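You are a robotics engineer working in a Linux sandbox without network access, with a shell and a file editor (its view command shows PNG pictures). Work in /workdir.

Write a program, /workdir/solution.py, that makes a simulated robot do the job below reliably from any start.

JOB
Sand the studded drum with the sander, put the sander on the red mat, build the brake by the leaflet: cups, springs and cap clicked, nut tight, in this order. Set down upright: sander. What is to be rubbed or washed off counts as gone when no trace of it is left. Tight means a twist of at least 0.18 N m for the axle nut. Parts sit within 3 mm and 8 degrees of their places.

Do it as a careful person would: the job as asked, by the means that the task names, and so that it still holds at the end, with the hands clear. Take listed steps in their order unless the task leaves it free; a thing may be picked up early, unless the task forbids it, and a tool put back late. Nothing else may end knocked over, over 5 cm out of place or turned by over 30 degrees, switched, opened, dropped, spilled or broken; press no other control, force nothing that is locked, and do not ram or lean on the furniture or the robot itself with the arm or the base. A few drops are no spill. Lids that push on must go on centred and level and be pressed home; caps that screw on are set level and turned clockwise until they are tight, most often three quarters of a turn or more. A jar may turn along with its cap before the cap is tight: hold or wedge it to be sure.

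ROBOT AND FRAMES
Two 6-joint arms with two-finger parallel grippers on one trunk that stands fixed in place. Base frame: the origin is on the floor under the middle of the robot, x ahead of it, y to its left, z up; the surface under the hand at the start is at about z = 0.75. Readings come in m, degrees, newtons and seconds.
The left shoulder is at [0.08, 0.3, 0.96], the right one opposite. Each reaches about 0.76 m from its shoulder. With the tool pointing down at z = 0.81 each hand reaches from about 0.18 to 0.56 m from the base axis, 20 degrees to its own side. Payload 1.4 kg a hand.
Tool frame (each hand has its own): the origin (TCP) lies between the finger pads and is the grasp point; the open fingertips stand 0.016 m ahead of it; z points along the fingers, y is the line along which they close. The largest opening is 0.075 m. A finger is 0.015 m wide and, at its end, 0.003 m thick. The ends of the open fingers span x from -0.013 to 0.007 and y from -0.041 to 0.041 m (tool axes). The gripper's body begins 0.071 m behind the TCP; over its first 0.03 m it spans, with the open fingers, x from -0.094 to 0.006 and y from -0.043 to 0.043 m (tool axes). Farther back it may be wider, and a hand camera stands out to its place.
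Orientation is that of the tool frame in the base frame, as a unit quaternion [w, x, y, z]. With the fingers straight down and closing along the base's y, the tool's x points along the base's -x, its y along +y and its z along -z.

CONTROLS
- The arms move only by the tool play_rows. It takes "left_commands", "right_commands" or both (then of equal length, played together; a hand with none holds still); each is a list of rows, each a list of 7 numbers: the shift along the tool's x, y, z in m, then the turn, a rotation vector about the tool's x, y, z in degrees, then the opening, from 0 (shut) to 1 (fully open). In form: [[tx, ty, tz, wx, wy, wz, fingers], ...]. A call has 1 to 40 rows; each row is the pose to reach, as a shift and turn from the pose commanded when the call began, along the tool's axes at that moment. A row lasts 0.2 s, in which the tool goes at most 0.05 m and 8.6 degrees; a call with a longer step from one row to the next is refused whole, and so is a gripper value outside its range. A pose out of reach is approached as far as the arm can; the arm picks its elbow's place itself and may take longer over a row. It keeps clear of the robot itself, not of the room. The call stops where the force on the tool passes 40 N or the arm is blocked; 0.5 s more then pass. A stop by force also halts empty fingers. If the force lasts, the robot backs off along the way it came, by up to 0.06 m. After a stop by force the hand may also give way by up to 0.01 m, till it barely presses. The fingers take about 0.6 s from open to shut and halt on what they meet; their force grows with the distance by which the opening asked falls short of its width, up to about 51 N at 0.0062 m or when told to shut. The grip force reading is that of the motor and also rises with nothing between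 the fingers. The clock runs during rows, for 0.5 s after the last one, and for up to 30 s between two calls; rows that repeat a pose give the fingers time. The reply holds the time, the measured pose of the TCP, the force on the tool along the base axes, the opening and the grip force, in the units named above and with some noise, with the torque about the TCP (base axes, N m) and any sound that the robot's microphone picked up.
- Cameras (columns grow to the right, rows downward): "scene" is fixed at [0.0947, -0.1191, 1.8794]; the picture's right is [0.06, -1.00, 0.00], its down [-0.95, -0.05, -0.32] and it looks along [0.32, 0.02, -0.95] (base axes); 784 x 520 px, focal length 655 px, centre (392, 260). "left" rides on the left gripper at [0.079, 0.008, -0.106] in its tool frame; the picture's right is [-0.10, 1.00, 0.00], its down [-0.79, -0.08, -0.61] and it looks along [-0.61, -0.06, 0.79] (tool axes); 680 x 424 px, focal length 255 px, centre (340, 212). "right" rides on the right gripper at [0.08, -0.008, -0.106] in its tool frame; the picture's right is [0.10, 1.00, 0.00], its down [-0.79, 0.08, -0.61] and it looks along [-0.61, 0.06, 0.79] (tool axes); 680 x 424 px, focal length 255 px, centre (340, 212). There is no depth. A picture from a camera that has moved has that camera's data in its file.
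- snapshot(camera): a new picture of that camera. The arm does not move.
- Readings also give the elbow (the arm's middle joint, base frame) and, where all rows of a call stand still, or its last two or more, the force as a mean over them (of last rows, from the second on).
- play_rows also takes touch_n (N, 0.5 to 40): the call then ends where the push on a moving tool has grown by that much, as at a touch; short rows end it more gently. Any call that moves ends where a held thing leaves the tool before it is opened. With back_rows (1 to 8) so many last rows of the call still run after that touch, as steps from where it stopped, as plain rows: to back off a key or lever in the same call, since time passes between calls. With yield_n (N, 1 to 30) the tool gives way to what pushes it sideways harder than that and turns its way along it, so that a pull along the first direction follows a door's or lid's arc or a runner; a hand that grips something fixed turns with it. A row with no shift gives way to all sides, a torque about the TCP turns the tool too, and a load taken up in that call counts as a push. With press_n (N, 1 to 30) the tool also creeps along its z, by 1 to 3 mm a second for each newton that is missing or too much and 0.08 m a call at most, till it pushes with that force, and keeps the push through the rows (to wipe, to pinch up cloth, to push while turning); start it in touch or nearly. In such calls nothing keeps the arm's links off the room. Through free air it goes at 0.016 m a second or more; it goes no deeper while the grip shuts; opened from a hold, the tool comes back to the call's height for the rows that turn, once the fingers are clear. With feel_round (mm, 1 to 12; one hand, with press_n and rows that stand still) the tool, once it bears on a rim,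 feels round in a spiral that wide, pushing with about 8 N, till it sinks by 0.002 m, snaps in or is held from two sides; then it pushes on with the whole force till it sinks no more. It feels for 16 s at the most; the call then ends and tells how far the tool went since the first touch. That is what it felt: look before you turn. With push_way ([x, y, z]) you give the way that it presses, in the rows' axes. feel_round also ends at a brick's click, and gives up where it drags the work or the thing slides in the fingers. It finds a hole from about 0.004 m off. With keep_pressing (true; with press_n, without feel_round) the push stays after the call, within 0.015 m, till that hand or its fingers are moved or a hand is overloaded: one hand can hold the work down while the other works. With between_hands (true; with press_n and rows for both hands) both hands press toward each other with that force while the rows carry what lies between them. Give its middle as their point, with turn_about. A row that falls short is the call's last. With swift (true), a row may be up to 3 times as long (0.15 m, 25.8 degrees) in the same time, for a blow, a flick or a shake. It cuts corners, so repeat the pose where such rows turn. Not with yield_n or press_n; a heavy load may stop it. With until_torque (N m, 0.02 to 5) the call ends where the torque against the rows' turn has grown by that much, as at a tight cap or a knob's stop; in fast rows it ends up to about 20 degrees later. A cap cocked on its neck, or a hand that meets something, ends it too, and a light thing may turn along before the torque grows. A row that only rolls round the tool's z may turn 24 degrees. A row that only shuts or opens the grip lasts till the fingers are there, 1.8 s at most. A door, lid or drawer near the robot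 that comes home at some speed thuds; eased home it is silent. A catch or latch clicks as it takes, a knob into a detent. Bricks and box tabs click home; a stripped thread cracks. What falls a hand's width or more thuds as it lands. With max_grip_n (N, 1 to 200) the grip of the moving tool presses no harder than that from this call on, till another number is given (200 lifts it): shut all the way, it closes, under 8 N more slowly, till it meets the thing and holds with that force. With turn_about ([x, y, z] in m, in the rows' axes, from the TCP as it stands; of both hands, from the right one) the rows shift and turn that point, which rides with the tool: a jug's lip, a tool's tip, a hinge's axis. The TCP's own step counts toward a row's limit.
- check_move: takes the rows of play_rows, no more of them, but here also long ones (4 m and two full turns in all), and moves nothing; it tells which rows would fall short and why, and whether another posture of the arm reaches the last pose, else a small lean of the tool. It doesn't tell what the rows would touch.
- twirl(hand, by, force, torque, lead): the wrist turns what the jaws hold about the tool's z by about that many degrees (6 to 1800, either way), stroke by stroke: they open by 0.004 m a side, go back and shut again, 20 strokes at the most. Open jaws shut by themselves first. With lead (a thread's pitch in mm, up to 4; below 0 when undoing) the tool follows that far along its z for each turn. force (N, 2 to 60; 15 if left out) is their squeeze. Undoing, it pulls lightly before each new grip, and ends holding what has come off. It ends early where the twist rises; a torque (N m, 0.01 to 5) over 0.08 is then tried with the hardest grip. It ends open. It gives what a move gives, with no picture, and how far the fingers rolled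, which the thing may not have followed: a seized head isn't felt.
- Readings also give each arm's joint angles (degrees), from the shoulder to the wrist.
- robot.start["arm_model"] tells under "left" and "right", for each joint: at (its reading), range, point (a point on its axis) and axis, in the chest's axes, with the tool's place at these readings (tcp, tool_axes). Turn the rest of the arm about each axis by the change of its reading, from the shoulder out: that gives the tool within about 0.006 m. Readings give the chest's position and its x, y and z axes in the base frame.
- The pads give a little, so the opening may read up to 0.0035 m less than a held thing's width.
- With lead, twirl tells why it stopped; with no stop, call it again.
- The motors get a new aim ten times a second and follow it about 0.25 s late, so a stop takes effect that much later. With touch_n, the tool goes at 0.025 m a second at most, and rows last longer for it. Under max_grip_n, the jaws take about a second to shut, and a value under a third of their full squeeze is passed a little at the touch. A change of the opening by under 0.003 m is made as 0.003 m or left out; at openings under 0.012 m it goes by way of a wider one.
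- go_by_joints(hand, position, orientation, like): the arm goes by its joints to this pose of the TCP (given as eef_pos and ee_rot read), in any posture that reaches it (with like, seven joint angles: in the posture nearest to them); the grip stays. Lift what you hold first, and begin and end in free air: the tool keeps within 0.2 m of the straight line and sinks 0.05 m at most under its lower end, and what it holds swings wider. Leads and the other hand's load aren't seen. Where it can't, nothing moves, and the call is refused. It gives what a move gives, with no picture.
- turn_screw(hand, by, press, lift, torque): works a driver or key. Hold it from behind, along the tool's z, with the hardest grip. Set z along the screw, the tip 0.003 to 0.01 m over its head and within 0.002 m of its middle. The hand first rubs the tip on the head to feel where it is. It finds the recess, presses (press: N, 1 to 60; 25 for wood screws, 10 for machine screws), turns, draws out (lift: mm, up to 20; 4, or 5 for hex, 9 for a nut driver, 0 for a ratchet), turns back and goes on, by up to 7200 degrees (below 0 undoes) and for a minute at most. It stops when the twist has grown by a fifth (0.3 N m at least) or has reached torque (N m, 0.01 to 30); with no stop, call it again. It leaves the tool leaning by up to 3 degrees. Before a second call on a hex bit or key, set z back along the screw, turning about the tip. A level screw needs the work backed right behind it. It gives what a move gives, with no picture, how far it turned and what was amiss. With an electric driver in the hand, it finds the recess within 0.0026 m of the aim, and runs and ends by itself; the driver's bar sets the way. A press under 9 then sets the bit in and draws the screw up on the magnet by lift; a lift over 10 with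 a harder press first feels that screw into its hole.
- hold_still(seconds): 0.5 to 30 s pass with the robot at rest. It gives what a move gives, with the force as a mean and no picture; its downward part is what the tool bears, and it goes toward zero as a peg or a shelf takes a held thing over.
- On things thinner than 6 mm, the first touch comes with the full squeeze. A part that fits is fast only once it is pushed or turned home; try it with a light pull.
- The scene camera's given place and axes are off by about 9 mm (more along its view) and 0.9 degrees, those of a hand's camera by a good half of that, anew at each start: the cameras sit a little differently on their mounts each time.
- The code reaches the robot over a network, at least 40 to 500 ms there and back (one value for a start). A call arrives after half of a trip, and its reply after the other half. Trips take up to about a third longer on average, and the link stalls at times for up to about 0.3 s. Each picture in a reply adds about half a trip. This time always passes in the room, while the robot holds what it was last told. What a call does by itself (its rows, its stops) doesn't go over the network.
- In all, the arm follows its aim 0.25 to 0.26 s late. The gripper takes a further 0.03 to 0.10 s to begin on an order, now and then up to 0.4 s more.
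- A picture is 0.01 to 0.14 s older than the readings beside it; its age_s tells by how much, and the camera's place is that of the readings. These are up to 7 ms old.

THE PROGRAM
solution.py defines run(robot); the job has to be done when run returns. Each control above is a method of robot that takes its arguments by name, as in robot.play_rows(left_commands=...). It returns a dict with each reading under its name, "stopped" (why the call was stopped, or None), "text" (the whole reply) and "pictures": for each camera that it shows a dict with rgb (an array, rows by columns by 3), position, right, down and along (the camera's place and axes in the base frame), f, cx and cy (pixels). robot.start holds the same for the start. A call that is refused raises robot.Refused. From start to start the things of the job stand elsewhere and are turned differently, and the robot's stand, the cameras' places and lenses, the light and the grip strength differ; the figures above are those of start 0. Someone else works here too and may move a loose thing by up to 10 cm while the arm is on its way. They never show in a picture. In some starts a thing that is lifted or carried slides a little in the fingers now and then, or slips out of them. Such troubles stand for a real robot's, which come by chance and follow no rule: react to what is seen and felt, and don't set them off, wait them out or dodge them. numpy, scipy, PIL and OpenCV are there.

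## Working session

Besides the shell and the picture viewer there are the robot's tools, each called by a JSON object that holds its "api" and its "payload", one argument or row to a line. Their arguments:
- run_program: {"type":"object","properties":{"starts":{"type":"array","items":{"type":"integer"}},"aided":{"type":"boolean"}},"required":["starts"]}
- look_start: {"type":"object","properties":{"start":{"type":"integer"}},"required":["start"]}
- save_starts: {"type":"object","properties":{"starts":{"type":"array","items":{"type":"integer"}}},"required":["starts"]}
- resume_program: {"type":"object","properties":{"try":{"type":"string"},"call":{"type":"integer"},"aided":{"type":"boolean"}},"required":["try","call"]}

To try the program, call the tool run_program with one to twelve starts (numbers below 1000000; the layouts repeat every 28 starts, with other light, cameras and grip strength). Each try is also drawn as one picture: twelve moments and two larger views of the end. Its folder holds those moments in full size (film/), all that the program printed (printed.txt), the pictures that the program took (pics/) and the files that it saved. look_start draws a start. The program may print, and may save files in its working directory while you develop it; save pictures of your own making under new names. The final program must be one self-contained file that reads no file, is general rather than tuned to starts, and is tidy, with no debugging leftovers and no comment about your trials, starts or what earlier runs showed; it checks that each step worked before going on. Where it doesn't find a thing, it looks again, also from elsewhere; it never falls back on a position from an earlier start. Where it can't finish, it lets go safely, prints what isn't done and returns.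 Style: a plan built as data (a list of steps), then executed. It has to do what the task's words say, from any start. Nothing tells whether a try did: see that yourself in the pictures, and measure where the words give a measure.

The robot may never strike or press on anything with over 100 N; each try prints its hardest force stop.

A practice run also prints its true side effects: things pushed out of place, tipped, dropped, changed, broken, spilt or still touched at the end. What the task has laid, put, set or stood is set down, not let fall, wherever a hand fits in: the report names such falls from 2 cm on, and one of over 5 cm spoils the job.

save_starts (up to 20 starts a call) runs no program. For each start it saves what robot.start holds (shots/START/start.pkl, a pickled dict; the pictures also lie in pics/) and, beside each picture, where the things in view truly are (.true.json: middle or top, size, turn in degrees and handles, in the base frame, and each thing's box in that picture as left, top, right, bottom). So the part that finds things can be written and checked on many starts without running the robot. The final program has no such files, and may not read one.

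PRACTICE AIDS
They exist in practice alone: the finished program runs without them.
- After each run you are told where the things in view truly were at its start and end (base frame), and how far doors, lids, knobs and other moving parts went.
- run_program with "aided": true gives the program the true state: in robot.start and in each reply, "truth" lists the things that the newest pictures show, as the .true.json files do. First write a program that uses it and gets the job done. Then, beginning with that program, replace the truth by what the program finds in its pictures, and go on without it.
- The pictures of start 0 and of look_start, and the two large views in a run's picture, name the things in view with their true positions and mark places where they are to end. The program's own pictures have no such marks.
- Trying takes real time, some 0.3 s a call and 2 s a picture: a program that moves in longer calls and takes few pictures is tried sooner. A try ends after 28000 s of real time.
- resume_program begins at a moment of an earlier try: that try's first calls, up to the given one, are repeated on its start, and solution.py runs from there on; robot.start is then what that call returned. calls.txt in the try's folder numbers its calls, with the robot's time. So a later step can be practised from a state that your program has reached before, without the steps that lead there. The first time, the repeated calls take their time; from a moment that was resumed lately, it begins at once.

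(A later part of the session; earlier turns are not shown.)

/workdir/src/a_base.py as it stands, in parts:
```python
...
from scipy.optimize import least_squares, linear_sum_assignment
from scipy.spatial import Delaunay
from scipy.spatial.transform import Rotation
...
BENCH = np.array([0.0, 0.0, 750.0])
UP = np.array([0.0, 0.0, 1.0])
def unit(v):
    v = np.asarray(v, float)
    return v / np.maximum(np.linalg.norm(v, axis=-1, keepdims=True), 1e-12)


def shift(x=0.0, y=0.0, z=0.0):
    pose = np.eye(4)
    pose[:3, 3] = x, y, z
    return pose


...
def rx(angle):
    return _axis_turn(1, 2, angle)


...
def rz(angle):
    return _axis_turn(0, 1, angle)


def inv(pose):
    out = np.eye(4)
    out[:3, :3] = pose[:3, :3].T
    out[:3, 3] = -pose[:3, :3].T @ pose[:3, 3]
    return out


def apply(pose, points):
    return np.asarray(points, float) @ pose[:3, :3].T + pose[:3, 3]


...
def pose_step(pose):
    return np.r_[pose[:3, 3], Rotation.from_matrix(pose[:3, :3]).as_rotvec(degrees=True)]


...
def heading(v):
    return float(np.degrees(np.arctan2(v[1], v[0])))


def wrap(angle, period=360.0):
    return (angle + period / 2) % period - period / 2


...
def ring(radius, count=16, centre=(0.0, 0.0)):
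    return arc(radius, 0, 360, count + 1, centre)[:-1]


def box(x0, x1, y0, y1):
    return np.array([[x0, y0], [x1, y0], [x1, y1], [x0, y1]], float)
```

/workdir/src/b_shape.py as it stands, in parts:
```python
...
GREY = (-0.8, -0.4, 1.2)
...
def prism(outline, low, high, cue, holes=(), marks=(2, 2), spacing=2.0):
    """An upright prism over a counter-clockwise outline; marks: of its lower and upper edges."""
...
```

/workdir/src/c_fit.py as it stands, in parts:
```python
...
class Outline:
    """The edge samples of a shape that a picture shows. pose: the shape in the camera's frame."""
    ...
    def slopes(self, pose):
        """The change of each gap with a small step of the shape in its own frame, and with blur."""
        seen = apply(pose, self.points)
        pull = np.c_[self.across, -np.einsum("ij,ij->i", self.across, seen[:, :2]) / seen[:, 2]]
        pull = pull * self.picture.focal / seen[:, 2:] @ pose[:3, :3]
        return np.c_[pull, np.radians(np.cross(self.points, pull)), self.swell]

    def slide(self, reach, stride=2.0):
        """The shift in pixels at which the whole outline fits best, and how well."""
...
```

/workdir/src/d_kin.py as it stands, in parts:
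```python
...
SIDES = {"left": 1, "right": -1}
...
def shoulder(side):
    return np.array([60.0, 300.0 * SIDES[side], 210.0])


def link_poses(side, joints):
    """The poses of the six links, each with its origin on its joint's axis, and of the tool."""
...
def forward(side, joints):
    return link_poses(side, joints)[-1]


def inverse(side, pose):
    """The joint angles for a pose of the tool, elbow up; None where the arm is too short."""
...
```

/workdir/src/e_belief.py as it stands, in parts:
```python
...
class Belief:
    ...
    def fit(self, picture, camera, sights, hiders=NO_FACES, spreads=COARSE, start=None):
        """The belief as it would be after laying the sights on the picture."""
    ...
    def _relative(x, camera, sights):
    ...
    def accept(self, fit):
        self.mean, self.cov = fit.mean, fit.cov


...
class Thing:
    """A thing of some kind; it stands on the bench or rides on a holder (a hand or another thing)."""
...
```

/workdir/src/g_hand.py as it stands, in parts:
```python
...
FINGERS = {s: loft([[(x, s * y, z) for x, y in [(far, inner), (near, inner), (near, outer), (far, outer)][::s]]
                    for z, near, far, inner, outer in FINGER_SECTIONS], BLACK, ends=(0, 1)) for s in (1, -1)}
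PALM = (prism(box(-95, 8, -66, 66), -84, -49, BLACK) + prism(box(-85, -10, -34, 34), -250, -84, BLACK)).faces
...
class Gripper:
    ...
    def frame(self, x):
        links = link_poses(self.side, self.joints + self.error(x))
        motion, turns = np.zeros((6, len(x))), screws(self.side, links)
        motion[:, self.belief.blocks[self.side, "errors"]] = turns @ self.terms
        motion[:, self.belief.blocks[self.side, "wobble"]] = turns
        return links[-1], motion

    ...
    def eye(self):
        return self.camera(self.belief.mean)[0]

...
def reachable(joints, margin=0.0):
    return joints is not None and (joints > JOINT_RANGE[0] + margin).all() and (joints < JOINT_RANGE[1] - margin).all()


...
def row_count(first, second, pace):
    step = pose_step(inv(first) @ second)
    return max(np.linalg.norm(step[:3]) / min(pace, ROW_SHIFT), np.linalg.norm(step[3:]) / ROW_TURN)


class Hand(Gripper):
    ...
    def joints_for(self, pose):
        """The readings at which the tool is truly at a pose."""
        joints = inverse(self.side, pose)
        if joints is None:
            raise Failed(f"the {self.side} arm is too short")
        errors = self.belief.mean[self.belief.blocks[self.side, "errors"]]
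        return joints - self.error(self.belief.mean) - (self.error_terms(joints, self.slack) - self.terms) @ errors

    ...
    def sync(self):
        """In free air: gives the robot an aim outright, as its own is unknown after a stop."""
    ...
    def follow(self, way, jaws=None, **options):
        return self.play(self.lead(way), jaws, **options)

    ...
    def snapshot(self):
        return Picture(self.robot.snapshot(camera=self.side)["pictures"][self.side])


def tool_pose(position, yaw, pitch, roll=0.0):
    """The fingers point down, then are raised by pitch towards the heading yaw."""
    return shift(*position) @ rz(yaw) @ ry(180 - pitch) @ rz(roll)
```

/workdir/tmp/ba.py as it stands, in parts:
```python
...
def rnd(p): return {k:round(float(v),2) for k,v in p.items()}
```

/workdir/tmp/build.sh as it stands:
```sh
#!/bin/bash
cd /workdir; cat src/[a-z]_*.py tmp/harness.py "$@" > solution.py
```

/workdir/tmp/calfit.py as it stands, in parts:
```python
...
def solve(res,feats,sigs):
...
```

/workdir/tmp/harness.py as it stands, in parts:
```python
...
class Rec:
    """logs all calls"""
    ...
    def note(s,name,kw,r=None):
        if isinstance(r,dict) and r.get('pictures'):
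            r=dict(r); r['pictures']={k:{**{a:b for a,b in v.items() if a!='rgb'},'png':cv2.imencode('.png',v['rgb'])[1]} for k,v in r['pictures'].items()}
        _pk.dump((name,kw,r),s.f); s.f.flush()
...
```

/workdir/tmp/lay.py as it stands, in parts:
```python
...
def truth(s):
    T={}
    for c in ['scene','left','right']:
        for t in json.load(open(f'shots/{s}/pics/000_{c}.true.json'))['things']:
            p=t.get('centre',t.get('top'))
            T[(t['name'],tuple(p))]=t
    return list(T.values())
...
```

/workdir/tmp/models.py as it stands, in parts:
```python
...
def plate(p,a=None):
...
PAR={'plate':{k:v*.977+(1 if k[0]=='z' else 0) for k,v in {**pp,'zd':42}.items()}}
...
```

```bash
cd /workdir; cat tmp/harness.py tmp/tools.py tmp/ba.py tmp/models.py tmp/lay.py tmp/run4.py; ls runs shots/0 shots/0/pics; cat shots/0/pics/*scene*.true.json | head -c 3500
```

```text
import pickle as _pk, time as _time, traceback as _tb
np.set_printoptions(precision=2,suppress=True,linewidth=200)
class Rec:
    """logs all calls"""
    def __init__(s,robot):
        s._r=robot; s.start=robot.start; s.Refused=robot.Refused; s.f=open('calls.pkl','wb'); s.n=0; s.truth=robot.start.get('truth'); s.note('start',{},robot.start)
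    def note(s,name,kw,r=None):
        if isinstance(r,dict) and r.get('pictures'):
            r=dict(r); r['pictures']={k:{**{a:b for a,b in v.items() if a!='rgb'},'png':cv2.imencode('.png',v['rgb'])[1]} for k,v in r['pictures'].items()}
        _pk.dump((name,kw,r),s.f); s.f.flush()
    def __getattr__(s,name):
        fn=getattr(s._r,name)
        def call(**kw):
            s.n+=1
            try: r=fn(**kw)
            except s.Refused as e: s.note(name,kw,str(e)); raise
            s.note(name,kw,r)
            if r.get('truth') and r.get('pictures'): s.truth=r['truth']
            return r
        return call
import sys,json,glob,pickle,os,time
import numpy as np,cv2
sys.path.insert(0,'/workdir/tmp')
from mont import mont
np.set_printoptions(precision=2,suppress=True,linewidth=200)
G={}
for f in sorted(glob.glob('/workdir/src/[a-z]_*.py')): exec(compile(open(f).read(),f,'exec'),globals())
def load(f):
    c=json.load(open(f.replace('.png','.json'))); c['rgb']=cv2.imread(f)[...,::-1]; p=Picture(c); p.file=f; return p
def overlay(pic,items,zoom=3,crop=None,flip=True,margin=20,col=None,vis=True):
    """items: list of (shape,pose in camera)"""
    faces=[apply(p,s.faces) for s,p in items]
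    px=[]
    for k,(s,p) in enumerate(items):
        i=s.edges(inv(p)[:3,3]); P=apply(p,s.points[i]); P=P[P[:,2]>10]
        if vis: P=P[~hidden(P,np.concatenate(faces),2.5)]
        px.append(pic.project(P))
    if crop is None:
        a=px[0] if len(px[0]) else np.array([[340,212.]]); crop=[*(np.maximum(a.min(0)-margin,0)).astype(int),*np.minimum(a.max(0)+margin,pic.size).astype(int)]
    x0,y0,x1,y1=crop
    if x1<=x0+2 or y1<=y0+2: x0,y0,x1,y1=0,0,*pic.size
    im=cv2.resize(pic.rgb[y0:y1,x0:x1,::-1],None,fx=zoom,fy=zoom,interpolation=cv2.INTER_CUBIC)
    cols=[(0,255,0),(255,0,255),(255,255,0),(0,200,255),(255,100,0)]
    for k,a in enumerate(px):
        for q in a: cv2.circle(im,tuple((((q-[x0,y0]+0.5)*zoom-0.5)*16).round().astype(int).tolist()),10 if zoom<5 else 16,cols[k%5],-1,cv2.LINE_AA,4)
    return np.ascontiguousarray(im[::-1,::-1]) if flip else im
def finger_blind(pic,side):
    g=cv2.GaussianBlur(pic.rgb,(0,0),1).astype(int)
    m=np.zeros(g.shape[:2],np.uint8)
    for poly in ([[270,175],[282,200],[280,424],[100,424],[110,310]],[[412,165],[398,190],[400,424],[580,424],[580,300]]):
        poly=np.array(poly)
        if side=='right': poly[:,0]=679-poly[:,0]
        cv2.fillPoly(m,[poly],1)
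    m[310:]=1
    pic.blind=m
def read_pose(r,side):
    q=r[side+'_ee_rot']; T=np.eye(4); T[:3,:3]=Rotation.from_quat([*q[1:],q[0]]).as_matrix(); T[:3,3]=np.array(r[side+'_eef_pos'])*1000-BENCH; return T
def snaps(run,tag=None):
    L=pickle.load(open(f'runs/{run}/log.pkl','rb')); out=[]; last=L[0]['r']
    for l in L:
        if l['kind']=='snap':
            p=Picture(l['pic']); p.side=l['side']; p.tag=l['tag']; p.r=last; p.l=l
            if tag is None or l['tag']==tag: out.append(p)
        else: last=l['r']
    return out
def show(p,crop=None,zoom=1,flip=True,gamma=1):
    im=p.rgb[...,::-1]
    if crop is not None: im=im[crop[1]:crop[3],crop[0]:crop[2]]
    if gamma!=1: im=(255*(im/255.)**gamma).astype(np.uint8)
    if flip: im=im[::-1,::-1]
    return cv2.resize(im,None,fx=zoom,fy=zoom,interpolation=cv2.INTER_CUBIC)
def calls(run):
    out=[]
    with open(glob.glob(f'/workdir/runs/{run}*/calls.pkl')[0] if '_' not in run else f'/workdir/runs/{run}/calls.pkl','rb') as f:
        while True:
            try: c=pickle.load(f)
            except Exception: break
            out.append(c)
    return out
def unpack(v): return {**v,'rgb':cv2.imdecode(v['png'],1)}
from tools import *
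def bundle(views,make,par,free,blocks,spreads=(4,3,2,1.5,1,.7,.7),verbose=True,psig=2.0):
    """views: list of dict(pic,arg,pose=f(blocks)->4x4 shape in camera,keys=[block names],others=faces); make(par,arg)->Shape
    blocks: {name:(x,sigma)} ; modifies x in place"""
    par=dict(par); p0=dict(par); m=len(free); names=list(blocks); off={}; n=0
    for k in names: off[k]=n; n+=len(blocks[k][0])
    X={k:blocks[k][0] for k in names}; sig=np.concatenate([np.array(blocks[k][1],float) for k in names]+[np.zeros(0)])
    for sp in spreads:
        SH={}
        for v in views:
            a=v.get('arg')
            if a in SH: continue
            sh=make(par,a); D=[]
            for k in free:
                for e in (0.01,-0.01,0.002):
                    s2=make({**par,k:par[k]+e},a)
                    if len(s2.points)==len(sh.points): break
                D.append((s2.points-sh.points)/e if len(s2.points)==len(sh.points) else sh.points*0)
            SH[a]=(sh,np.array(D).reshape(m,len(sh.points),3))
        Ms=[Outline(v['pic'],SH[v.get('arg')][0],v['pose'](X),v.get('others',NO_FACES)).search(sp*2+1) for v in views]
        dp=np.zeros(m)
        for it in range(4):
            H=np.zeros((n+m,)*2); b=np.zeros(n+m); tot=[]
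            for v,M in zip(views,Ms):
                if not len(M.index): v['score']=0; continue
                D=SH[v.get('arg')][1][:,M.index]; P=v['pose'](X)
                pts=M.points+np.tensordot(dp,D,1)
                g=M.gaps(P,pts); t,w=M.targets(g,sp); J=[]; ix=[]
                for k in v['keys']:
                    for j in range(len(X[k])):
                        X[k][j]+=.01; J.append((M.gaps(v['pose'](X),pts)-g)/.01); X[k][j]-=.01; ix.append(off[k]+j)
                J+=[(M.gaps(P,pts+.01*d)-g)/.01 for d in D]; ix+=list(range(n,n+m))
                J=np.array(J).T; v['score']=w.mean(); tot.append((w.mean(),np.sqrt((w*(t-g)**2).sum()/(w.sum()+1e-9)))); w=w*v.get('w',1)
                H[np.ix_(ix,ix)]+=J.T@(J*w[:,None]); b[ix]+=J.T@(w*(t-g))
            x=np.concatenate([X[k] for k in names]+[np.array([par[k]-p0[k] for k in free])+dp]); s=np.r_[sig,np.full(m,psig)]
            H+=np.diag(s**-2.); b-=x/s**2
            d=np.linalg.solve(H,b)
            for k in names: X[k]+=d[off[k]:off[k]+len(X[k])]
            dp+=d[n:]
        for k,x in zip(free,dp): par[k]+=x
        if verbose: print(sp,np.mean(tot,0))
    return par
def rnd(p): return {k:round(float(v),2) for k,v in p.items()}
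from ba import *
from types import SimpleNamespace as NS
def plate(p,a=None):
    g=p.get
    s=lathe([(0,g('zb'),0),(g('ro'),g('zb'),1),(g('ro'),g('zr'),1),(g('ri'),g('zr'),3),(g('ri'),g('zf'),0),(g('rd'),g('zf'),0),(g('rd'),g('zd'),0),(0,g('zd'),0)],OLIVE,96,3)
    z=g('zd')
    s=s+lathe([(0,z,0),(g('rc'),z,1),(g('rc'),g('zc'),1),(g('rs'),g('zc'),0),(g('rs'),g('zs')-1,1),(g('rs')-1,g('zs'),1),(g('rt'),g('zs'),0),(g('rt'),g('zt')-1.5,1),(g('rt')-1.5,g('zt'),1),(0,g('zt'),0)],GREY)
    for y in (1,-1):
        s=s+lathe([(0,z,0),(g('ra'),z,1),(g('ra'),g('za')-2,1),(g('ra')-2,g('za'),1),(0,g('za'),0)],GREY,24,1).placed(shift(g('xa'),y*g('ya')))
        s=s+lathe([(0,z,0),(g('rp'),z,1),(g('rp'),g('zp')-1,1),(g('rp')-1,g('zp'),1),(0,g('zp'),0)],GREY,24,1).placed(shift(g('xp'),y*g('yp')))
    return s
pp=pickle.load(open('tmp/plate.pkl','rb')); pp=pp if isinstance(pp,dict) else pp[0]
PAR={'plate':{k:v*.977+(1 if k[0]=='z' else 0) for k,v in {**pp,'zd':42}.items()}}
def calibrate(s,shape,verbose=False,zs=3):
    d=pickle.load(open(f'shots/{s}/start.pkl','rb')); B=Belief(); H={side:Gripper(B,side,d) for side in SIDES}
    L=pickle.load(open(f'runs/007_start{s}/log.pkl','rb')); PL=L[0]['PL']*1000
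    P=Thing(B,NS(shape=shape),shift(PL[0],PL[1],0)@rz(1),[20,20,zs,.01,.01,3]); out=[]
    cal=pickle.load(open('tmp/cal.pkl','rb'))[s]; k=0
    P.base[:2,3]=np.median([(r['told']@r['P'])[:2,3] for r in cal],0)
    for l in L[1:]:
        h=H[l['side']]
        if l['kind']!='snap': h.read(l['r']); continue
        p=Picture(l['pic']); palm=apply(h.pose,PALM)
        first=not any(o[1]==h.side for o in out)
        if first:
            f=B.fit(p,h.camera,h.sights,palm,(8,5,3,2,1.3,.9,.7)); B.accept(f)
        start=None
        if sum(o[1]==h.side for o in out)<3:
            o=Outline(p,shape,inv(h.eye)@P.pose); dd,sc=o.slide(30)
            pose,chain=B._relative(B.mean,h.camera,[P.sight]); J=o.slopes(pose[0])@chain
            start=B.mean+B.cov@J.T@np.linalg.solve(J@B.cov@J.T+np.eye(len(J))*100,o.across@dd)
        f=B.fit(p,h.camera,[P.sight]+h.sights,palm,start=start)
        if verbose: print(h.side,np.array(f.scores),f.counts,round(f.surprise,1))
        if f.scores[0]>.5 and f.surprise<12: B.accept(f); out.append((p,h.side,inv(h.eye)@P.pose,f.surprise,h.joints.copy(),h.slack.copy()))
    return B,H,P,out
if __name__=='__main__':
    for s in (0,3,11,20):
        t=time.time(); B,H,P,out=calibrate(s,plate(PAR['plate']),False); print(s,len(out),time.time()-t,pose_step(P.pose),np.array([o[3] for o in out]).round(0))
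        for side in SIDES: print('  ',*B.mean[B.blocks[side,'errors']].reshape(3,6),B.mean[B.blocks[side,'mount']])
def true_cam(B,h,p):
    h.joints=inverse(h.side,p.told@inv(h.mount)); h.slack=np.zeros(6); h.terms=h.error_terms(h.joints,h.slack); B.reset((h.side,'wobble'),WOBBLE); return h.eye
def rectify(p,P,x0,x1,y0,y1,z,res,grid=10,gamma=.7):
    """P: frame in camera; picture shows +x up, +y left"""
    X,Y=np.meshgrid(np.arange(x1,x0,-res),np.arange(y1,y0,-res),indexing='ij')
    m=p.project(apply(P,np.stack([X,Y,X*0+z],-1))).astype(np.float32)
    im=cv2.remap(p.rgb[...,::-1].copy(),m[...,0],m[...,1],cv2.INTER_CUBIC); im=(255*(im/255.)**gamma).astype(np.uint8)
    if grid:
      for x in np.arange(np.ceil(x0/grid)*grid,x1,grid):
        for y in np.arange(np.ceil(y0/grid)*grid,y1,grid): cv2.circle(im,(int((y1-y)/res),int((x1-x)/res)),1,(0,255,0),-1)
        cv2.putText(im,f'{x:.0f}',(0,int((x1-x)/res)+4),0,.35,(0,255,255))
      for y in np.arange(np.ceil(y0/grid)*grid,y1,grid): cv2.putText(im,f'{y:.0f}',(int((y1-y)/res)-8,10),0,.35,(0,255,255))
    return im
import json,glob,sys
def truth(s):
    T={}
    for c in ['scene','left','right']:
        for t in json.load(open(f'shots/{s}/pics/000_{c}.true.json'))['things']:
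            p=t.get('centre',t.get('top'))
            T[(t['name'],tuple(p))]=t
    return list(T.values())
if __name__=='__main__':
    import collections
    by=collections.defaultdict(list)
    for s in range(40):
        for t in truth(s): by[t['name']].append((s,t))
    for n,l in by.items():
        print(n,len(l),l[0][1]['size'],set(tuple(t['size']) for s,t in l), set(k for s,t in l for k in t))
        print('   ',' '.join(f"{s}:({t.get('centre',t.get('top'))[0]*1000:.0f},{t.get('centre',t.get('top'))[1]*1000:.0f},{t.get('centre',t.get('top'))[2]*1000-750:.0f}|{t['yaw']:.0f},{t.get('tilt')})" for s,t in l if s<28))
def run(robot):
    robot=Rec(robot); B=Belief(); H={s:Hand(robot,B,s) for s in SIDES}
    rng=np.random.default_rng(1)
    for h in H.values(): h.go(shift(z=90)@h.pose); h.sync()
    h=H['left']; h.go(tool_pose([600,330,120],0,30))
    def rec(tag,aims,**kw):
        q0=h.joints.copy(); h.play(aims); robot.note('t',dict(tag=tag,q0=q0,aims=np.array(aims),q=h.joints.copy(),**kw))
    E=np.eye(6); m=np.array([1,1,1,1,1,1.])
    base=h.joints.copy()
    for k in range(4): rec('rest',[base,base])
    for s in list(np.arange(1,14)*.2)+list(2.6-np.arange(1,20)*.2): rec('step',[base+s*m*[.5,1,1,1,1,1]],s=s)
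    for sg in (1,-1):
        for a in [.6,.8,1,1.2,1.4,1.6,1.8,2.2]:
            q=h.joints.copy(); rec('pulse',[q+sg*a*m*[.5,0,1,1,1,1],q],s=sg*a)
    for k in range(10):
        q=base+rng.normal(size=6)*1.5
        rec('dither',[q+(-1)**i*a*np.array([.6,1.8,1.3,1,1,1]) for i,a in enumerate(np.linspace(1.8,0.3,12))]+[q])
    for k in range(10):
        q=base+rng.normal(size=6)*1.5
        rec('dither2',[q+(-1)**(i//2)*a*np.array([.6,1.8,1.3,1,1,1]) for i,a in enumerate(np.linspace(1.4,0.3,20))]+[q])
    # self-collision probe
    h.go(tool_pose([400,300,220],0,10))
    for pitch in (0,30):
      for az in (0,-45,45):
        for z in (5,40,100,160,220):
            o=[]
            for r in (120,150,180,210,240,270,300):
                g=tool_pose([60+r*np.cos(np.radians(az)),300+r*np.sin(np.radians(az)),z],az,pitch)
                mid=tool_pose([60+350*np.cos(np.radians(az)),300+350*np.sin(np.radians(az)),z],az,pitch)
                O=inv(forward('left',h.aim)); t=robot.check_move(left_commands=[list(map(float,pose_step(O@p)/[1e3,1e3,1e3,1,1,1]))+[1] for p in (mid,g)])['text']
                o.append('B' if 'body' in t else 'x' if 'short' in t else '.')
            print(pitch,az,z,''.join(o))
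runs:
002_start1
004_start0
005_start0
006_start0
007_start0
007_start11
007_start20
007_start3
008_start0
009_start0
010_start2
011_start0

shots/0:
pics
start.pkl

shots/0/pics:
000_left.json
000_left.png
000_left.true.json
000_right.json
000_right.png
000_right.true.json
000_scene.json
000_scene.png
000_scene.true.json
{"time_s": 0.0, "things": [{"name": "sander", "centre": [0.367, -0.126, 0.768], "size": [0.06, 0.032, 0.036], "yaw": -90.0, "tilt": 0, "foot_top_z": [0.75, 0.786], "box": [392, 293, 427, 316]}, {"name": "studded drum", "centre": [0.523, -0.371, 0.798], "size": [0.189, 0.189, 0.096], "yaw": 101.0, "tilt": 0, "foot_top_z": [0.75, 0.846], "box": [499, 190, 599, 278]}, {"name": "red mat", "top": [0.36, -0.32, 0.755], "size": [0.096, 0.072], "yaw": -90.0}, {"name": "wheel cylinder", "centre": [0.629, 0.152, 0.763], "size": [0.038, 0.022, 0.027], "yaw": 180.0, "tilt": 0, "foot_top_z": [0.75, 0.777], "box": [261, 152, 275, 174]}, {"name": "relined shoe", "centre": [0.464, 0.366, 0.764], "size": [0.066, 0.13, 0.028], "yaw": 89.0, "tilt": 180, "foot_top_z": [0.75, 0.778], "box": [124, 244, 155, 276]}, {"name": "wheel bearing", "centre": [0.477, 0.453, 0.756], "size": [0.042, 0.042, 0.012], "yaw": 87.0, "tilt": 0, "foot_top_z": [0.75, 0.762], "box": [84, 224, 91, 242]}, {"name": "relined shoe", "centre": [0.465, 0.161, 0.764], "size": [0.066, 0.13, 0.028], "yaw": -76.0, "tilt": 0, "foot_top_z": [0.75, 0.778], "box": [238, 212, 273, 282]}, {"name": "wheel bearing", "centre": [0.388, -0.208, 0.756], "size": [0.042, 0.042, 0.012], "yaw": 142.0, "tilt": 0, "foot_top_z": [0.75, 0.762], "box": [444, 284, 468, 309]}, {"name": "spacer tube", "centre": [0.457, 0.276, 0.772], "size": [0.027, 0.027, 0.044], "yaw": 149.0, "tilt": 0, "foot_top_z": [0.75, 0.794], "box": [177,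 234, 199, 256]}, {"name": "axle washer", "centre": [0.365, -0.015, 0.763], "size": [0.032, 0.032, 0.003], "yaw": -90.0, "tilt": 0, "foot_top_z": [0.762, 0.765], "box": [337, 294, 355, 312]}, {"name": "hold-down cup", "centre": [0.32, 0.405, 0.756], "size": [0.017, 0.017, 0.012], "yaw": -104.0, "tilt": 0, "foot_top_z": [0.75, 0.762], "box": [101, 313, 114, 324]}, {"name": "hold-down cup", "centre": [0.343, 0.332, 0.756], "size": [0.017, 0.017, 0.012], "yaw": -99.0, "tilt": 0, "foot_top_z": [0.75, 0.762], "box": [144, 303, 156, 313]}, {"name": "return spring", "centre": [0.555, 0.267, 0.754], "size": [0.09, 0.011, 0.019], "yaw": -125.0, "tilt": 72, "foot_top_z": [0.746, 0.762], "box": [187, 184, 224, 213]}, {"name": "return spring", "centre": [0.724, 0.267, 0.754], "size": [0.09, 0.011, 0.019], "yaw": -31.0, "tilt": 72, "foot_top_z": [0.746, 0.762], "box": [198, 101, 229, 136]}, {"name": "axle nut", "centre": [0.465, -0.121, 0.756], "size": [0.025, 0.022, 0.012], "yaw": -44.0, "tilt": 0, "foot_top_z": [0.75, 0.762], "box": [402, 246, 416, 261]}, {"name": "dust cap", "centre": [0.601, 0.418, 0.765], "size": [0.059, 0.059, 0.03], "yaw": -26.0, "tilt": 0, "foot_top_z": [0.75, 0.78], "box": [130, 163, 144, 178]}]}
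```

View /workdir/start0/pics/000_scene.png

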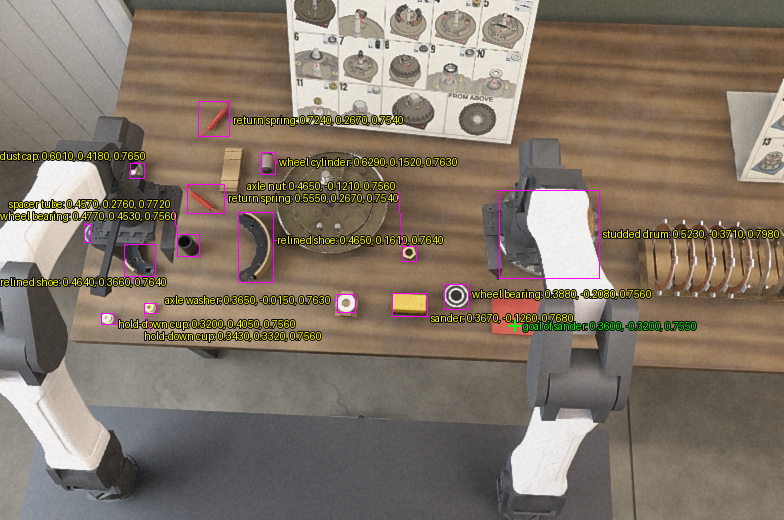

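```bash
cd /workdir; export OMP_NUM_THREADS=1; python - <<'E'
import sys; sys.path.insert(0,'tmp')
from lay import truth
import numpy as np
ab={'sander':'sa','studded drum':'dr','red mat':'mat','wheel cylinder':'cy','relined shoe':'sh','wheel bearing':'be','spacer tube':'sp','axle washer':'wa','hold-down cup':'cu','return spring':'S','axle nut':'nu','dust cap':'cap'}
for s in range(28):
    T=sorted(truth(s),key=lambda t:list(ab).index(t['name']) if t['name'] in ab else 99)
    print(s,' '.join(f"{ab.get(t['name'],t['name'])}{t.get('centre',t.get('top'))[0]*1000:.0f},{t.get('centre',t.get('top'))[1]*1000:.0f}"+(f"/{t['yaw']:.0f}" if ab.get(t['name']) in('cy','S') else '')+(f"t{t['tilt']}" if ab.get(t['name'])=='S' and t['tilt']!=72 else '') for t in T if ab.get(t['name']) not in ('mat',)))
E
```

```text
0 sa367,-126 dr523,-371 cy629,152/180 sh464,366 sh465,161 be477,453 be388,-208 sp457,276 wa365,-15 cu320,405 cu343,332 S555,267/-125 S724,267/-31 nu465,-121 cap601,418
1 sa335,-40 dr565,-189 cy403,-74/101 sh430,446 sh435,317 be452,222 be374,110 sp300,310 wa365,35 cu310,485 cu336,403 S606,207/10 S738,347/-35 nu432,-12 cap599,395
2 sa227,-125 dr456,-133 cy223,292/-157 sh345,468 sh334,321 be207,110 be270,219 sp297,-8 wa265,85 cu225,497 cu237,410 S470,283/177 S423,251/-15 cap552,442 cork-lined disc355,-450
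3 sa309,84 dr500,-48 cy509,333/-20 sh441,582 sh429,457 be313,341 be396,377 sp253,275 wa315,185 cu337,534 cu274,476 S596,339/-1 S599,506/-13 nu258,131 cap565,577
4 sa358,-43 dr544,-273 cy390,324/3 sh528,503 sh498,281 be360,486 be360,151 sp589,-22 wa415,85 cu454,414 cu363,398 S651,357/-7 S680,239/98 nu419,10 cap769,375
5 sa331,-212 dr573,-327 cy497,185/38 sh434,408 sh468,292 be406,76 be404,175 sp308,246 wa365,-15 cu368,334 S585,220/-90t0 S648,183/56 nu391,-140 cap711,340 cork-lined disc455,-550
6 sa333,-4 dr525,-188 cy454,-64/-2 sh428,486 sh429,392 be314,484 be361,151 sp297,225 wa315,85 cu321,427 cu418,312 S491,283/58 S595,320/-90t0 nu488,1 cap564,453
7 sa370,-52 dr547,-283 cy516,245/56 sh450,443 sh415,173 be601,178 be323,175 sp652,-104 wa365,35 cu354,423 cu321,264 S585,270/-90t0 S645,270/-90t0 nu525,-121 cap713,447
8 sa327,-130 dr518,-310 cy772,255/-157 sh452,379 sh432,153 be279,96 be363,69 sp340,-209 wa315,-15 cu331,441 cu432,237 S614,287/171 S588,141/-126 nu395,-142 cap706,373
9 sa325,-170 dr511,-270 cy757,262/131 sh438,381 sh364,144 be464,267 be338,287 sp280,307 wa315,-15 cu335,417 cu353,217 S549,322/123 nu366,-85 cap640,380 cork-lined disc405,-550
10 sa375,-229 dr531,-201 cy637,170/-38 sh460,442 sh332,164 be288,468 sp368,263 wa315,35 cu379,309 cu296,309 S484,254/122 S601,361/169 nu380,-63 cap769,292 cork-lined disc405,-500
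11 sa303,-164 dr463,-282 cy390,173/35 sh436,403 sh422,261 be298,224 be310,131 sp374,-60 wa315,-15 cu279,388 cu368,336 S597,320/-168 S600,106/71 nu387,-115 cap689,398
12 sa342,-161 dr506,-179 cy662,298/-84 sh408,420 sh346,216 be362,114 be462,496 sp303,-87 wa315,35 cu297,428 cu279,368 S495,218/-54 nu371,-70 cap588,382 cork-lined disc405,-500
13 sa256,-91 dr444,-170 cy216,118/-95 sh367,498 sh297,229 be353,383 be252,11 sp405,1 wa265,85 cu268,478 cu283,359 S427,271/173 S581,201/72 nu336,56 cap635,478
14 sa456,-97 dr547,-264 cy692,442/165 sh417,466 sh495,289 be401,151 be371,246 sp523,-16 wa365,85 cu408,542 cu330,371 S585,320/-90t0 S645,320/-90t0 nu323,-61 cap615,424
15 sa277,-119 dr502,-172 cy489,488/-118 sh342,446 sh426,299 be676,434 be285,176 sp378,20 wa315,85 cu302,541 cu324,296 S535,320/-90t0 S619,241/-106 cap598,453 cork-lined disc405,-450
16 sa342,-94 dr518,-207 cy790,369/2 sh466,467 sh444,314 be331,99 be358,202 sp505,200 wa365,35 cu316,385 cu406,215 S587,221/18 S681,127/-93 nu513,-45 cap683,387
17 sa455,-292 dr620,-390 cy394,22/146 sh437,336 sh426,218 be438,-122 be420,-49 sp539,167 wa365,-65 cu330,330 cu300,227 S594,104/111 S661,79/97 nu514,-214 cap650,347
18 sa309,-50 dr483,-121 cy494,41/-28 sh400,544 sh389,424 be457,315 be380,240 sp384,29 wa315,135 cu272,531 cu280,411 S529,442/10 S595,370/-90t0 nu265,14 cap559,535
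19 sa388,-52 dr537,-225 cy522,290/-174 sh470,421 sh329,243 be342,123 be325,477 sp430,76 wa365,35 cu339,342 cu355,391 S585,270/-90t0 S602,391/-169 nu393,-130 cap737,352
20 sa311,-297 dr481,-335 cy649,342/163 sh468,269 sh393,103 be508,182 be356,-190 sp367,-11 wa315,-115 cu325,318 cu355,207 S557,60/135 S595,120/-90t0 nu447,-207 cap716,249 cork-lined disc405,-650
21 sa340,-103 dr556,-184 cy795,331/-169 sh460,465 sh414,339 be427,61 be313,240 sp331,166 wa365,85 cu312,524 cu323,433 S585,320/-90t0 S778,400/5 nu454,-15 cap605,508
22 sa449,123 dr663,164 cy526,510/-19 sh150,602 sh188,480 be278,352 be391,201 sp338,503 wa339,247 cu75,450 cu50,511 S329,569/-45t0 S354,662/-159 nu431,254 cap310,737
23 sa285,-61 dr497,-168 cy317,330/-131 sh436,477 sh420,369 be335,256 be317,184 sp436,-5 wa315,85 cu338,470 cu258,281 S513,272/-142 S613,195/-82 nu316,12 cap629,410
24 sa343,-138 dr550,-166 cy366,378/72 sh484,415 sh422,275 be345,108 be406,184 sp425,61 wa365,35 cu533,488 cu375,440 S653,217/-140 S625,376/-17 nu384,-25 cap639,470
25 sa340,-28 dr517,-157 cy336,418/-85 sh434,552 sh421,342 be403,221 be339,305 sp685,248 wa365,135 cu359,473 cu426,434 S548,442/15 S708,381/-94 nu426,34 cap667,534
26 sa357,-212 dr566,-295 cy781,299/-48 sh471,394 sh450,258 be334,260 be348,116 sp361,324 wa365,-15 cu323,395 cu309,325 S585,220/-90t0 S653,120/-36 nu396,-103 cap606,357
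27 sa392,-74 dr579,-204 cy405,217/103 sh468,487 sh484,395 be356,509 be437,9 sp634,-3 wa415,85 cu445,307 cu407,293 S497,230/-106 S705,288/70 nu368,41 cap616,403
```

```bash
cd /workdir; export OMP_NUM_THREADS=1; sed -i 's/from scipy.spatial import Delaunay/from scipy.spatial import Delaunay, cKDTree/' src/a_base.py
cat > src/h_room.py <<'E'
# ---------------------------------------------------------------------------------------------
# Room: what stands in the arms' way, and ways round it.
# ---------------------------------------------------------------------------------------------


def cloud(faces, spacing=3.0):
    """Points all over some triangles."""
    counts = np.ceil(np.linalg.norm(faces - np.roll(faces, 1, 1), axis=2).max(1) / spacing + 1e-6).astype(int)
    points = []
    for n in np.unique(counts):
        shares = np.array([(i, j, n - i - j) for i in range(n + 1) for j in range(n + 1 - i)]) / n
        points.append((shares @ faces[counts == n]).reshape(-1, 3))
    points = np.concatenate(points)
    return points[np.unique(np.round(points / spacing * 1.2).astype(int), axis=0, return_index=True)[1]]


FINGER_CLOUDS = {s: np.r_[cloud(shape.faces[shape.faces[..., 2].min(1) > -16], 3.5), cloud(shape.faces, 9)]
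                 for s, shape in FINGERS.items()}
HAND_BALLS = np.array([(x, y, -86, 16) for x in np.linspace(-80, -8, 5) for y in np.linspace(-45, 45, 6)]
                      + [(-44, 0, z, 38) for z in (-115, -140, -166)]
                      + [(x, 0, -112, 18) for x in (10, 30, 50)] + [(84, y, -112, 26) for y in (-8, 8)], float)


def finger_points(opening):
    return np.concatenate([points + [0, s * opening / 2, 0] for s, points in FINGER_CLOUDS.items()])


def arm_balls(side, joints):
    """Balls (centre, radius) that cover the arm from the elbow to the roots of the fingers."""
    links = link_poses(side, joints)
    centres = np.r_[np.linspace(links[2][:3, 3], links[3][:3, 3], 8), np.linspace(links[3][:3, 3], links[4][:3, 3], 3)]
    return np.r_[np.c_[centres, np.full(len(centres), 42.0)], np.c_[apply(links[-1], HAND_BALLS[:, :3]), HAND_BALLS[:, 3]]]


def folded(side, joints):
    """Whether the hand comes too near the foot of its own arm."""
    balls = arm_balls(side, joints)[8:]
    nearest = np.c_[np.tile(shoulder(side)[:2], (len(balls), 1)), np.minimum(balls[:, 2], shoulder(side)[2])]
    return (np.linalg.norm(balls[:, :3] - nearest, axis=1) - balls[:, 3]).min() < 85


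class Room:
    """The obstacles for one hand, as points; load: points of what it holds, in the tool's frame."""

    def __init__(self, hand, points, load=np.zeros((0, 3))):
        self.hand, self.tree, self.load = hand, cKDTree(points), load

    def gap(self, points, radii=0.0):
        return (self.tree.query(points, distance_upper_bound=75)[0].clip(0, 75) - radii).min(initial=75)

    def gaps(self, pose, opening):
        """The free space round the arm, round the fingers, and round the load, bench left aside."""
        joints = inverse(self.hand.side, pose)
        if not reachable(joints, 3) or folded(self.hand.side, joints):
            return np.full(3, -100.0)
        balls = arm_balls(self.hand.side, joints)
        return np.array([min(self.gap(balls[:, :3], balls[:, 3]), (balls[:, 2] - balls[:, 3]).min() + 12),
                         self.gap(apply(pose, finger_points(opening))), self.gap(apply(pose, self.load))])

    def free(self, pose, opening):
        """The least free space, bench included."""
        lowest = apply(pose, np.r_[finger_points(opening), self.load])[:, 2].min()
        return min(self.gaps(pose, opening).min(), lowest)

    def raised(self, pose, height):
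        """The pose at no less than a height, drawn in or out as far as the arm needs."""
        outward = unit((pose[:3, 3] - shoulder(self.hand.side)) * [1, 1, 0])
        for back in (0, 15, -15, 30, -30, 50, -50, 75, 100, 140):
            lifted = shift(*UP * max(height - pose[2, 3], 0) - back * outward) @ pose
            joints = inverse(self.hand.side, lifted)
            if reachable(joints, 3) and not folded(self.hand.side, joints):
                return lifted
        return pose

    def stretch(self, first, second):
        """Poses between two, evenly spread in the joints."""
        ends = [inverse(self.hand.side, pose) for pose in (first, second)]
        count = int(max(row_count(first, second, 20), np.abs(ends[1] - ends[0]).max() / 5)) + 1
        return [forward(self.hand.side, joints) for joints in np.linspace(*ends, count + 1)[1:]]

    def way(self, goal, opening, margin=18.0):
        """Poses that lead to a goal, as low as the room allows; None if there is no way."""
        start = self.hand.pose
        ends = [(pose[:3, 3], self.free(pose, opening)) for pose in (start, goal)]

        def clear(pose):
            needed = min(margin, *(free - 3 + 0.25 * np.linalg.norm(pose[:3, 3] - end) for end, free in ends))
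            return self.free(pose, opening) >= needed

        lowest = min(start[2, 3], goal[2, 3])
        for height in [None, *np.arange(lowest + 25, 380, 25)]:
            stops = [start, goal] if height is None else [start, self.raised(start, height), self.raised(goal, height), goal]
            if all(inverse(self.hand.side, pose) is not None for pose in stops):
                poses = [pose for pair in itertools.pairwise(stops) for pose in self.stretch(*pair)]
                if all(map(clear, poses)):
                    return poses
        return None

E
cat > tmp/run5.py <<'E'
from types import SimpleNamespace as NS
def plate_shape():
    p={'zb': 0, 'ro':100.4,'ri':97.5}
    return _PLATE
def run(robot):
    robot=Rec(robot); B=Belief(); H={s:Hand(robot,B,s) for s in SIDES}
    T={}
    def upd():
        for t in robot.truth:
            p=np.array(t.get('centre',t.get('top')))*1000-BENCH
            k=next((k for k in T if k[0]==t['name'] and np.linalg.norm(T[k]['p']-p)<8),(t['name'],len(T)))
            T[k]={**t,'p':p}
    upd()
    for h in H.values():
        s=SIDES[h.side]; h.go(shift(z=110)@h.pose); h.sync(); h.follow([h.joints_for(p) for p in Room(h,np.zeros((1,3))).stretch(h.pose,tool_pose([250,s*560,260],s*55,10))])
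    park={s:h.pose for s,h in H.items()}
    robot.snapshot(camera='scene'); upd()
    wa=next(t for k,t in T.items() if k[0]=='axle washer')['p']
    P=Thing(B,NS(shape=_PLATE),rz(1.1)@shift(wa[0]+183,wa[1]+23,0),[20,20,1,.01,.01,3])
    def obstacles():
        pts=[apply(P.pose,_PC),apply(P.pose,cloud(prism(box(150,230,-220,220),0,270,GREY).faces,10))]
        for k,t in T.items():
            sz=np.array(t['size'])*1000
            if len(sz)==3:
                m=sz[:2]/2+5; o=ring(m[0]) if abs(sz[0]-sz[1])<1 else box(-m[0],m[0],-m[1],m[1])
                pts.append(apply(rz(1.1)@shift(*t['p'][:2])@rz(t['yaw']),cloud(prism(o,0,t['p'][2]+sz[2]/2+3,GREY).faces,6)))
        return np.concatenate(pts)
    def views(h,room,target,dist,n):
        az=heading(target-shoulder(h.side)); c=[]
        for yaw,pitch,roll,side in itertools.product((-50,-25,0,25,50),(-25,-10,5,20,35),(0,),(-25,0,25)):
          for off in (15,45):
            pose=tool_pose([0,0,0],az+yaw,pitch)@rx(side); pose[:3,3]=target-pose[:3,:3]@[off,0,dist]
            if room.free(pose,75)>22: c.append(pose); 
        if not c: return []
        d=unit([apply(p,[79,0,-106])-target for p in c]); pick=[int(np.argmin(d[:,2]))]
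        for _ in range(min(n,len(c))-1): pick.append(int(np.argmin((d@d[pick].T).max(1))))
        return [c[i] for i in sorted(pick,key=lambda i:wrap(heading(-d[i])-az))]
    def go(h,room,g):
        w=room.way(g,75)
        if w is None: print('no way'); return False
        t=h.follow([h.joints_for(p) for p in w]+[h.joints_for(g)]*2)
        if t: print('stop',t); h.go(shift(z=30)@h.pose); h.sync()
        return not t
    for h in H.values():
        room=Room(h,obstacles()); n=0
        for g in views(h,room,P.pose[:3,3]+[0,0,70],130,8):
            if not go(h,room,g): continue
            robot.note('tag',dict(tag='plate',side=h.side)); p=h.snapshot(); upd(); palm=apply(h.pose,PALM)
            if not n: B.accept(B.fit(p,h.camera,h.sights,palm,(8,5,3,2,1.3,.9,.7)))
            start=None
            if n<3:
                o=Outline(p,_PLATE,inv(h.eye)@P.pose); dd,sc=o.slide(50)
                pose,chain=B._relative(B.mean,h.camera,[P.sight]); J=o.slopes(pose[0])@chain
                start=B.mean+B.cov@J.T@np.linalg.solve(J@B.cov@J.T+np.eye(len(J))*100,o.across@dd)
            f=B.fit(p,h.camera,[P.sight]+h.sights,palm,start=start)
            if f.scores[0]>.5 and f.surprise<12: B.accept(f); n+=1
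        print(h.side,n,pose_step(P.pose))
        for k,t in list(T.items()):
            if k[0] in ('cork-lined disc',) or ('left' if t['p'][1]>wa[1]+25 else 'right')!=h.side: continue
            room=Room(h,obstacles()); big=k[0]=='studded drum'
            for g in views(h,room,apply(rz(1.1),t['p']),120 if big else 62,7 if big else 5):
                if go(h,room,g): robot.note('tag',dict(tag=k,side=h.side,truth=t)); h.snapshot(); upd()
        go(h,Room(h,obstacles()),park[h.side])
E
python - <<'E'
import sys; sys.path.insert(0,'tmp')
from models import *
import inspect
open('tmp/pl_inl.py','w').write(inspect.getsource(plate)+f"_PLATE=plate({rnd(PAR['plate'])})\n_PC=cloud(_PLATE.faces)\n")
print(rnd(PAR['plate']))
t=time.time(); c=cloud(plate(PAR['plate']).faces); print(len(c),time.time()-t,len(finger_points(75)))
h=NS(side='left'); R=Room(h,c+[548,8,0]); t=time.time(); print(R.gaps(tool_pose([548,8,180],-30,30),75),time.time()-t)
for pitch,az,z in [(0,0,5),(0,0,100),(30,0,5),(30,45,5),(30,0,100),(30,0,220)]:
    print(pitch,az,z,[r for r in range(120,330,10) if not folded('left',inverse('left',tool_pose([60+r*np.cos(np.radians(az)),300+r*np.sin(np.radians(az)),z],az,pitch)))][0])
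E
tmp/build.sh tmp/pl_inl.py tmp/run5.py
```

```text
{'zb': 33.84, 'ro': 100.45, 'zr': 42.76, 'ri': 97.54, 'zf': 35.67, 'rd': 71.82, 'rc': 14.01, 'zc': 67.96, 'rs': 9.93, 'zs': 135.37, 'rt': 6.6, 'zt': 153.89, 'ra': 4.92, 'za': 63.87, 'xa': -55.21, 'ya': 16.09, 'rp': 2.24, 'zp': 66.21, 'xp': 0.22, 'yp': 56.44, 'zd': 42.03}
11039 0.06392979621887207 928
[33.   33.71 75.  ] 0.0014641284942626953
0 0 5 200
0 0 100 200
30 0 5 240
30 45 5 240
30 0 100 240
30 0 220 220
```

```bash
cd /workdir; sed -i 's/- balls\[:, 3\]).min() < 85/- balls[:, 3]).min() < 112/' src/h_room.py; tmp/build.sh tmp/pl_inl.py tmp/run5.py
```

```text
(no output)
```

{"api": "run_program", "payload": {
  "starts": [7,24,17],
  "aided": true
}}

```text
start 7: the program ran to its end; ended at 439 s after 193 calls; force stops 0; side effects: none; picture: runs/012_start7/film.png
truly, at the start (base frame, m): sander middle [0.37, -0.052, 0.768], turned -5.0 degrees; studded drum middle [0.547, -0.283, 0.798], turned -92.0 degrees; red mat top [0.36, -0.27, 0.755], turned -90.0 degrees; wheel cylinder middle [0.516, 0.245, 0.763], turned 56.0 degrees; relined shoe middle [0.45, 0.443, 0.764], turned 104.0 degrees; wheel bearing middle [0.601, 0.178, 0.756], turned 94.0 degrees; relined shoe middle [0.415, 0.173, 0.764], turned 165.0 degrees; wheel bearing middle [0.323, 0.175, 0.756], turned 84.0 degrees; spacer tube middle [0.652, -0.104, 0.772], turned 76.0 degrees; axle washer middle [0.365, 0.035, 0.763], turned -90.0 degrees; hold-down cup middle [0.354, 0.423, 0.756], turned -5.0 degrees; hold-down cup middle [0.321, 0.264, 0.756], turned 78.0 degrees; return spring middle [0.585, 0.27, 0.762], turned -90.0 degrees; return spring middle [0.645, 0.27, 0.762], turned -90.0 degrees;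 axle nut middle [0.525, -0.121, 0.756], turned 42.0 degrees; dust cap middle [0.713, 0.447, 0.765], turned 67.0 degrees
truly, at the end (base frame, m): sander middle [0.37, -0.052, 0.768], turned -5.0 degrees; studded drum middle [0.547, -0.283, 0.798], turned -92.0 degrees; red mat top [0.36, -0.27, 0.755], turned -90.0 degrees; wheel cylinder middle [0.527, 0.316, 0.764], turned 52.0 degrees; relined shoe middle [0.45, 0.443, 0.764], turned 104.0 degrees; wheel bearing middle [0.601, 0.178, 0.756], turned 94.0 degrees; relined shoe middle [0.415, 0.173, 0.764], turned 165.0 degrees; wheel bearing middle [0.323, 0.175, 0.756], turned 84.0 degrees; spacer tube middle [0.652, -0.104, 0.772], turned 76.0 degrees; axle washer middle [0.365, 0.035, 0.763], turned -90.0 degrees; hold-down cup middle [0.354, 0.423, 0.756], turned -5.0 degrees; hold-down cup middle [0.321, 0.264, 0.756], turned 78.0 degrees; return spring middle [0.585, 0.27, 0.762], turned -90.0 degrees; return spring middle [0.645, 0.27, 0.762], turned -90.0 degrees; axle nut middle [0.525, -0.121, 0.756], turned 42.0 degrees; dust cap middle [0.713, 0.447, 0.765], turned 67.0 degrees
left 8 [547.68  75.6    0.    -0.     0.     0.31]
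stop row 10 (row 10: the arm would meet the robot's body; short by 0.006 m and 5.0 degrees)
stop row 29 (row 29: the arm would meet the robot's body; short by 0.004 m and 0.0 degrees)
right 8 [543.76  66.8   -0.78   0.     0.    -0.41]

start 24: the program ran to its end; ended at 416 s after 206 calls; force stops 0; side effects: none; picture: runs/012_start24/film.png
truly, at the start (base frame, m): sander middle [0.343, -0.138, 0.768], turned -103.0 degrees; studded drum middle [0.55, -0.166, 0.798], turned 51.0 degrees; red mat top [0.36, -0.27, 0.755], turned -90.0 degrees; wheel cylinder middle [0.366, 0.378, 0.763], turned 72.0 degrees; relined shoe middle [0.484, 0.415, 0.764], turned 77.0 degrees; wheel bearing middle [0.345, 0.108, 0.756], turned -36.0 degrees; relined shoe middle [0.422, 0.275, 0.764], turned -97.0 degrees; wheel bearing middle [0.406, 0.184, 0.756], turned 49.0 degrees; spacer tube middle [0.425, 0.061, 0.772], turned -174.0 degrees; axle washer middle [0.365, 0.035, 0.763], turned -90.0 degrees; hold-down cup middle [0.533, 0.488, 0.756], turned -8.0 degrees; hold-down cup middle [0.375, 0.44, 0.756], turned -128.0 degrees; return spring middle [0.653, 0.217, 0.754], turned -140.0 degrees; return spring middle [0.625, 0.376, 0.754], turned -17.0 degrees; axle nut middle [0.384, -0.025, 0.756], turned -144.0 degrees; dust cap middle [0.639, 0.47, 0.765], turned 4.0 degrees
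truly, at the end (base frame, m): sander middle [0.343, -0.138, 0.768], turned -103.0 degrees; studded drum middle [0.55, -0.166, 0.798], turned 51.0 degrees; red mat top [0.36, -0.27, 0.755], turned -90.0 degrees; wheel cylinder middle [0.366, 0.378, 0.763], turned 72.0 degrees; relined shoe middle [0.484, 0.415, 0.764], turned 77.0 degrees; wheel bearing middle [0.345, 0.108, 0.756], turned -36.0 degrees; relined shoe middle [0.422, 0.275, 0.764], turned -97.0 degrees; wheel bearing middle [0.406, 0.184, 0.756], turned 49.0 degrees; spacer tube middle [0.425, 0.061, 0.772], turned -174.0 degrees; axle washer middle [0.365, 0.035, 0.763], turned -90.0 degrees; hold-down cup middle [0.533, 0.488, 0.756], turned -8.0 degrees; hold-down cup middle [0.375, 0.44, 0.756], turned -128.0 degrees; return spring middle [0.653, 0.217, 0.754], turned -140.0 degrees; return spring middle [0.625, 0.376, 0.754], turned -17.0 degrees; axle nut middle [0.384, -0.025, 0.756], turned -144.0 degrees; dust cap middle [0.639, 0.47, 0.765], turned 4.0 degrees
left 8 [549.66  77.52   0.03   0.    -0.     0.52]
stop row 10 (row 10: the arm would meet the robot's body; short by 0.0 m and 3.0 degrees)
right 8 [544.72  66.46  -0.72   0.     0.    -0.46]

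start 17: the program ran to its end; ended at 477 s after 196 calls; force stops 0; side effects: none; picture: runs/012_start17/film.png
truly, at the start (base frame, m): sander middle [0.455, -0.292, 0.768], turned -91.0 degrees; studded drum middle [0.62, -0.39, 0.798], turned -63.0 degrees; red mat top [0.36, -0.37, 0.755], turned -90.0 degrees; wheel cylinder middle [0.394, 0.022, 0.763], turned 146.0 degrees; relined shoe middle [0.437, 0.336, 0.764], turned 76.0 degrees; wheel bearing middle [0.438, -0.122, 0.756], turned -57.0 degrees; relined shoe middle [0.426, 0.218, 0.764], turned -88.0 degrees; wheel bearing middle [0.42, -0.049, 0.756], turned 94.0 degrees; spacer tube middle [0.539, 0.167, 0.772], turned 13.0 degrees; axle washer middle [0.365, -0.065, 0.763], turned -90.0 degrees; hold-down cup middle [0.33, 0.33, 0.756], turned -145.0 degrees; hold-down cup middle [0.3, 0.227, 0.756], turned -148.0 degrees; return spring middle [0.594, 0.104, 0.754], turned 111.0 degrees; return spring middle [0.661, 0.079, 0.754], turned 97.0 degrees; axle nut middle [0.514, -0.214, 0.756], turned 47.0 degrees; dust cap middle [0.65, 0.347, 0.765], turned 78.0 degrees
truly, at the end (base frame, m): sander middle [0.455, -0.292, 0.768], turned -91.0 degrees; studded drum middle [0.62, -0.39, 0.798], turned -63.0 degrees; red mat top [0.36, -0.37, 0.755], turned -90.0 degrees; wheel cylinder middle [0.394, 0.022, 0.763], turned 146.0 degrees; relined shoe middle [0.437, 0.336, 0.764], turned 76.0 degrees; wheel bearing middle [0.438, -0.122, 0.756], turned -57.0 degrees; relined shoe middle [0.426, 0.218, 0.764], turned -88.0 degrees; wheel bearing middle [0.42, -0.049, 0.756], turned 94.0 degrees; spacer tube middle [0.539, 0.167, 0.772], turned 13.0 degrees; axle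 washer middle [0.365, -0.065, 0.763], turned -90.0 degrees; hold-down cup middle [0.33, 0.33, 0.756], turned -145.0 degrees; hold-down cup middle [0.3, 0.227, 0.756], turned -148.0 degrees; return spring middle [0.594, 0.104, 0.754], turned 111.0 degrees; return spring middle [0.661, 0.079, 0.754], turned 97.0 degrees; axle nut middle [0.514, -0.214, 0.756], turned 47.0 degrees; dust cap middle [0.65, 0.347, 0.765], turned 78.0 degrees
left 8 [549.04 -25.27   0.    -0.     0.     0.16]
stop row 9 (row 9: the arm would meet the robot's body; short by 0.002 m and 4.0 degrees)
right 8 [542.62 -35.46  -0.07  -0.     0.    -0.86]
```

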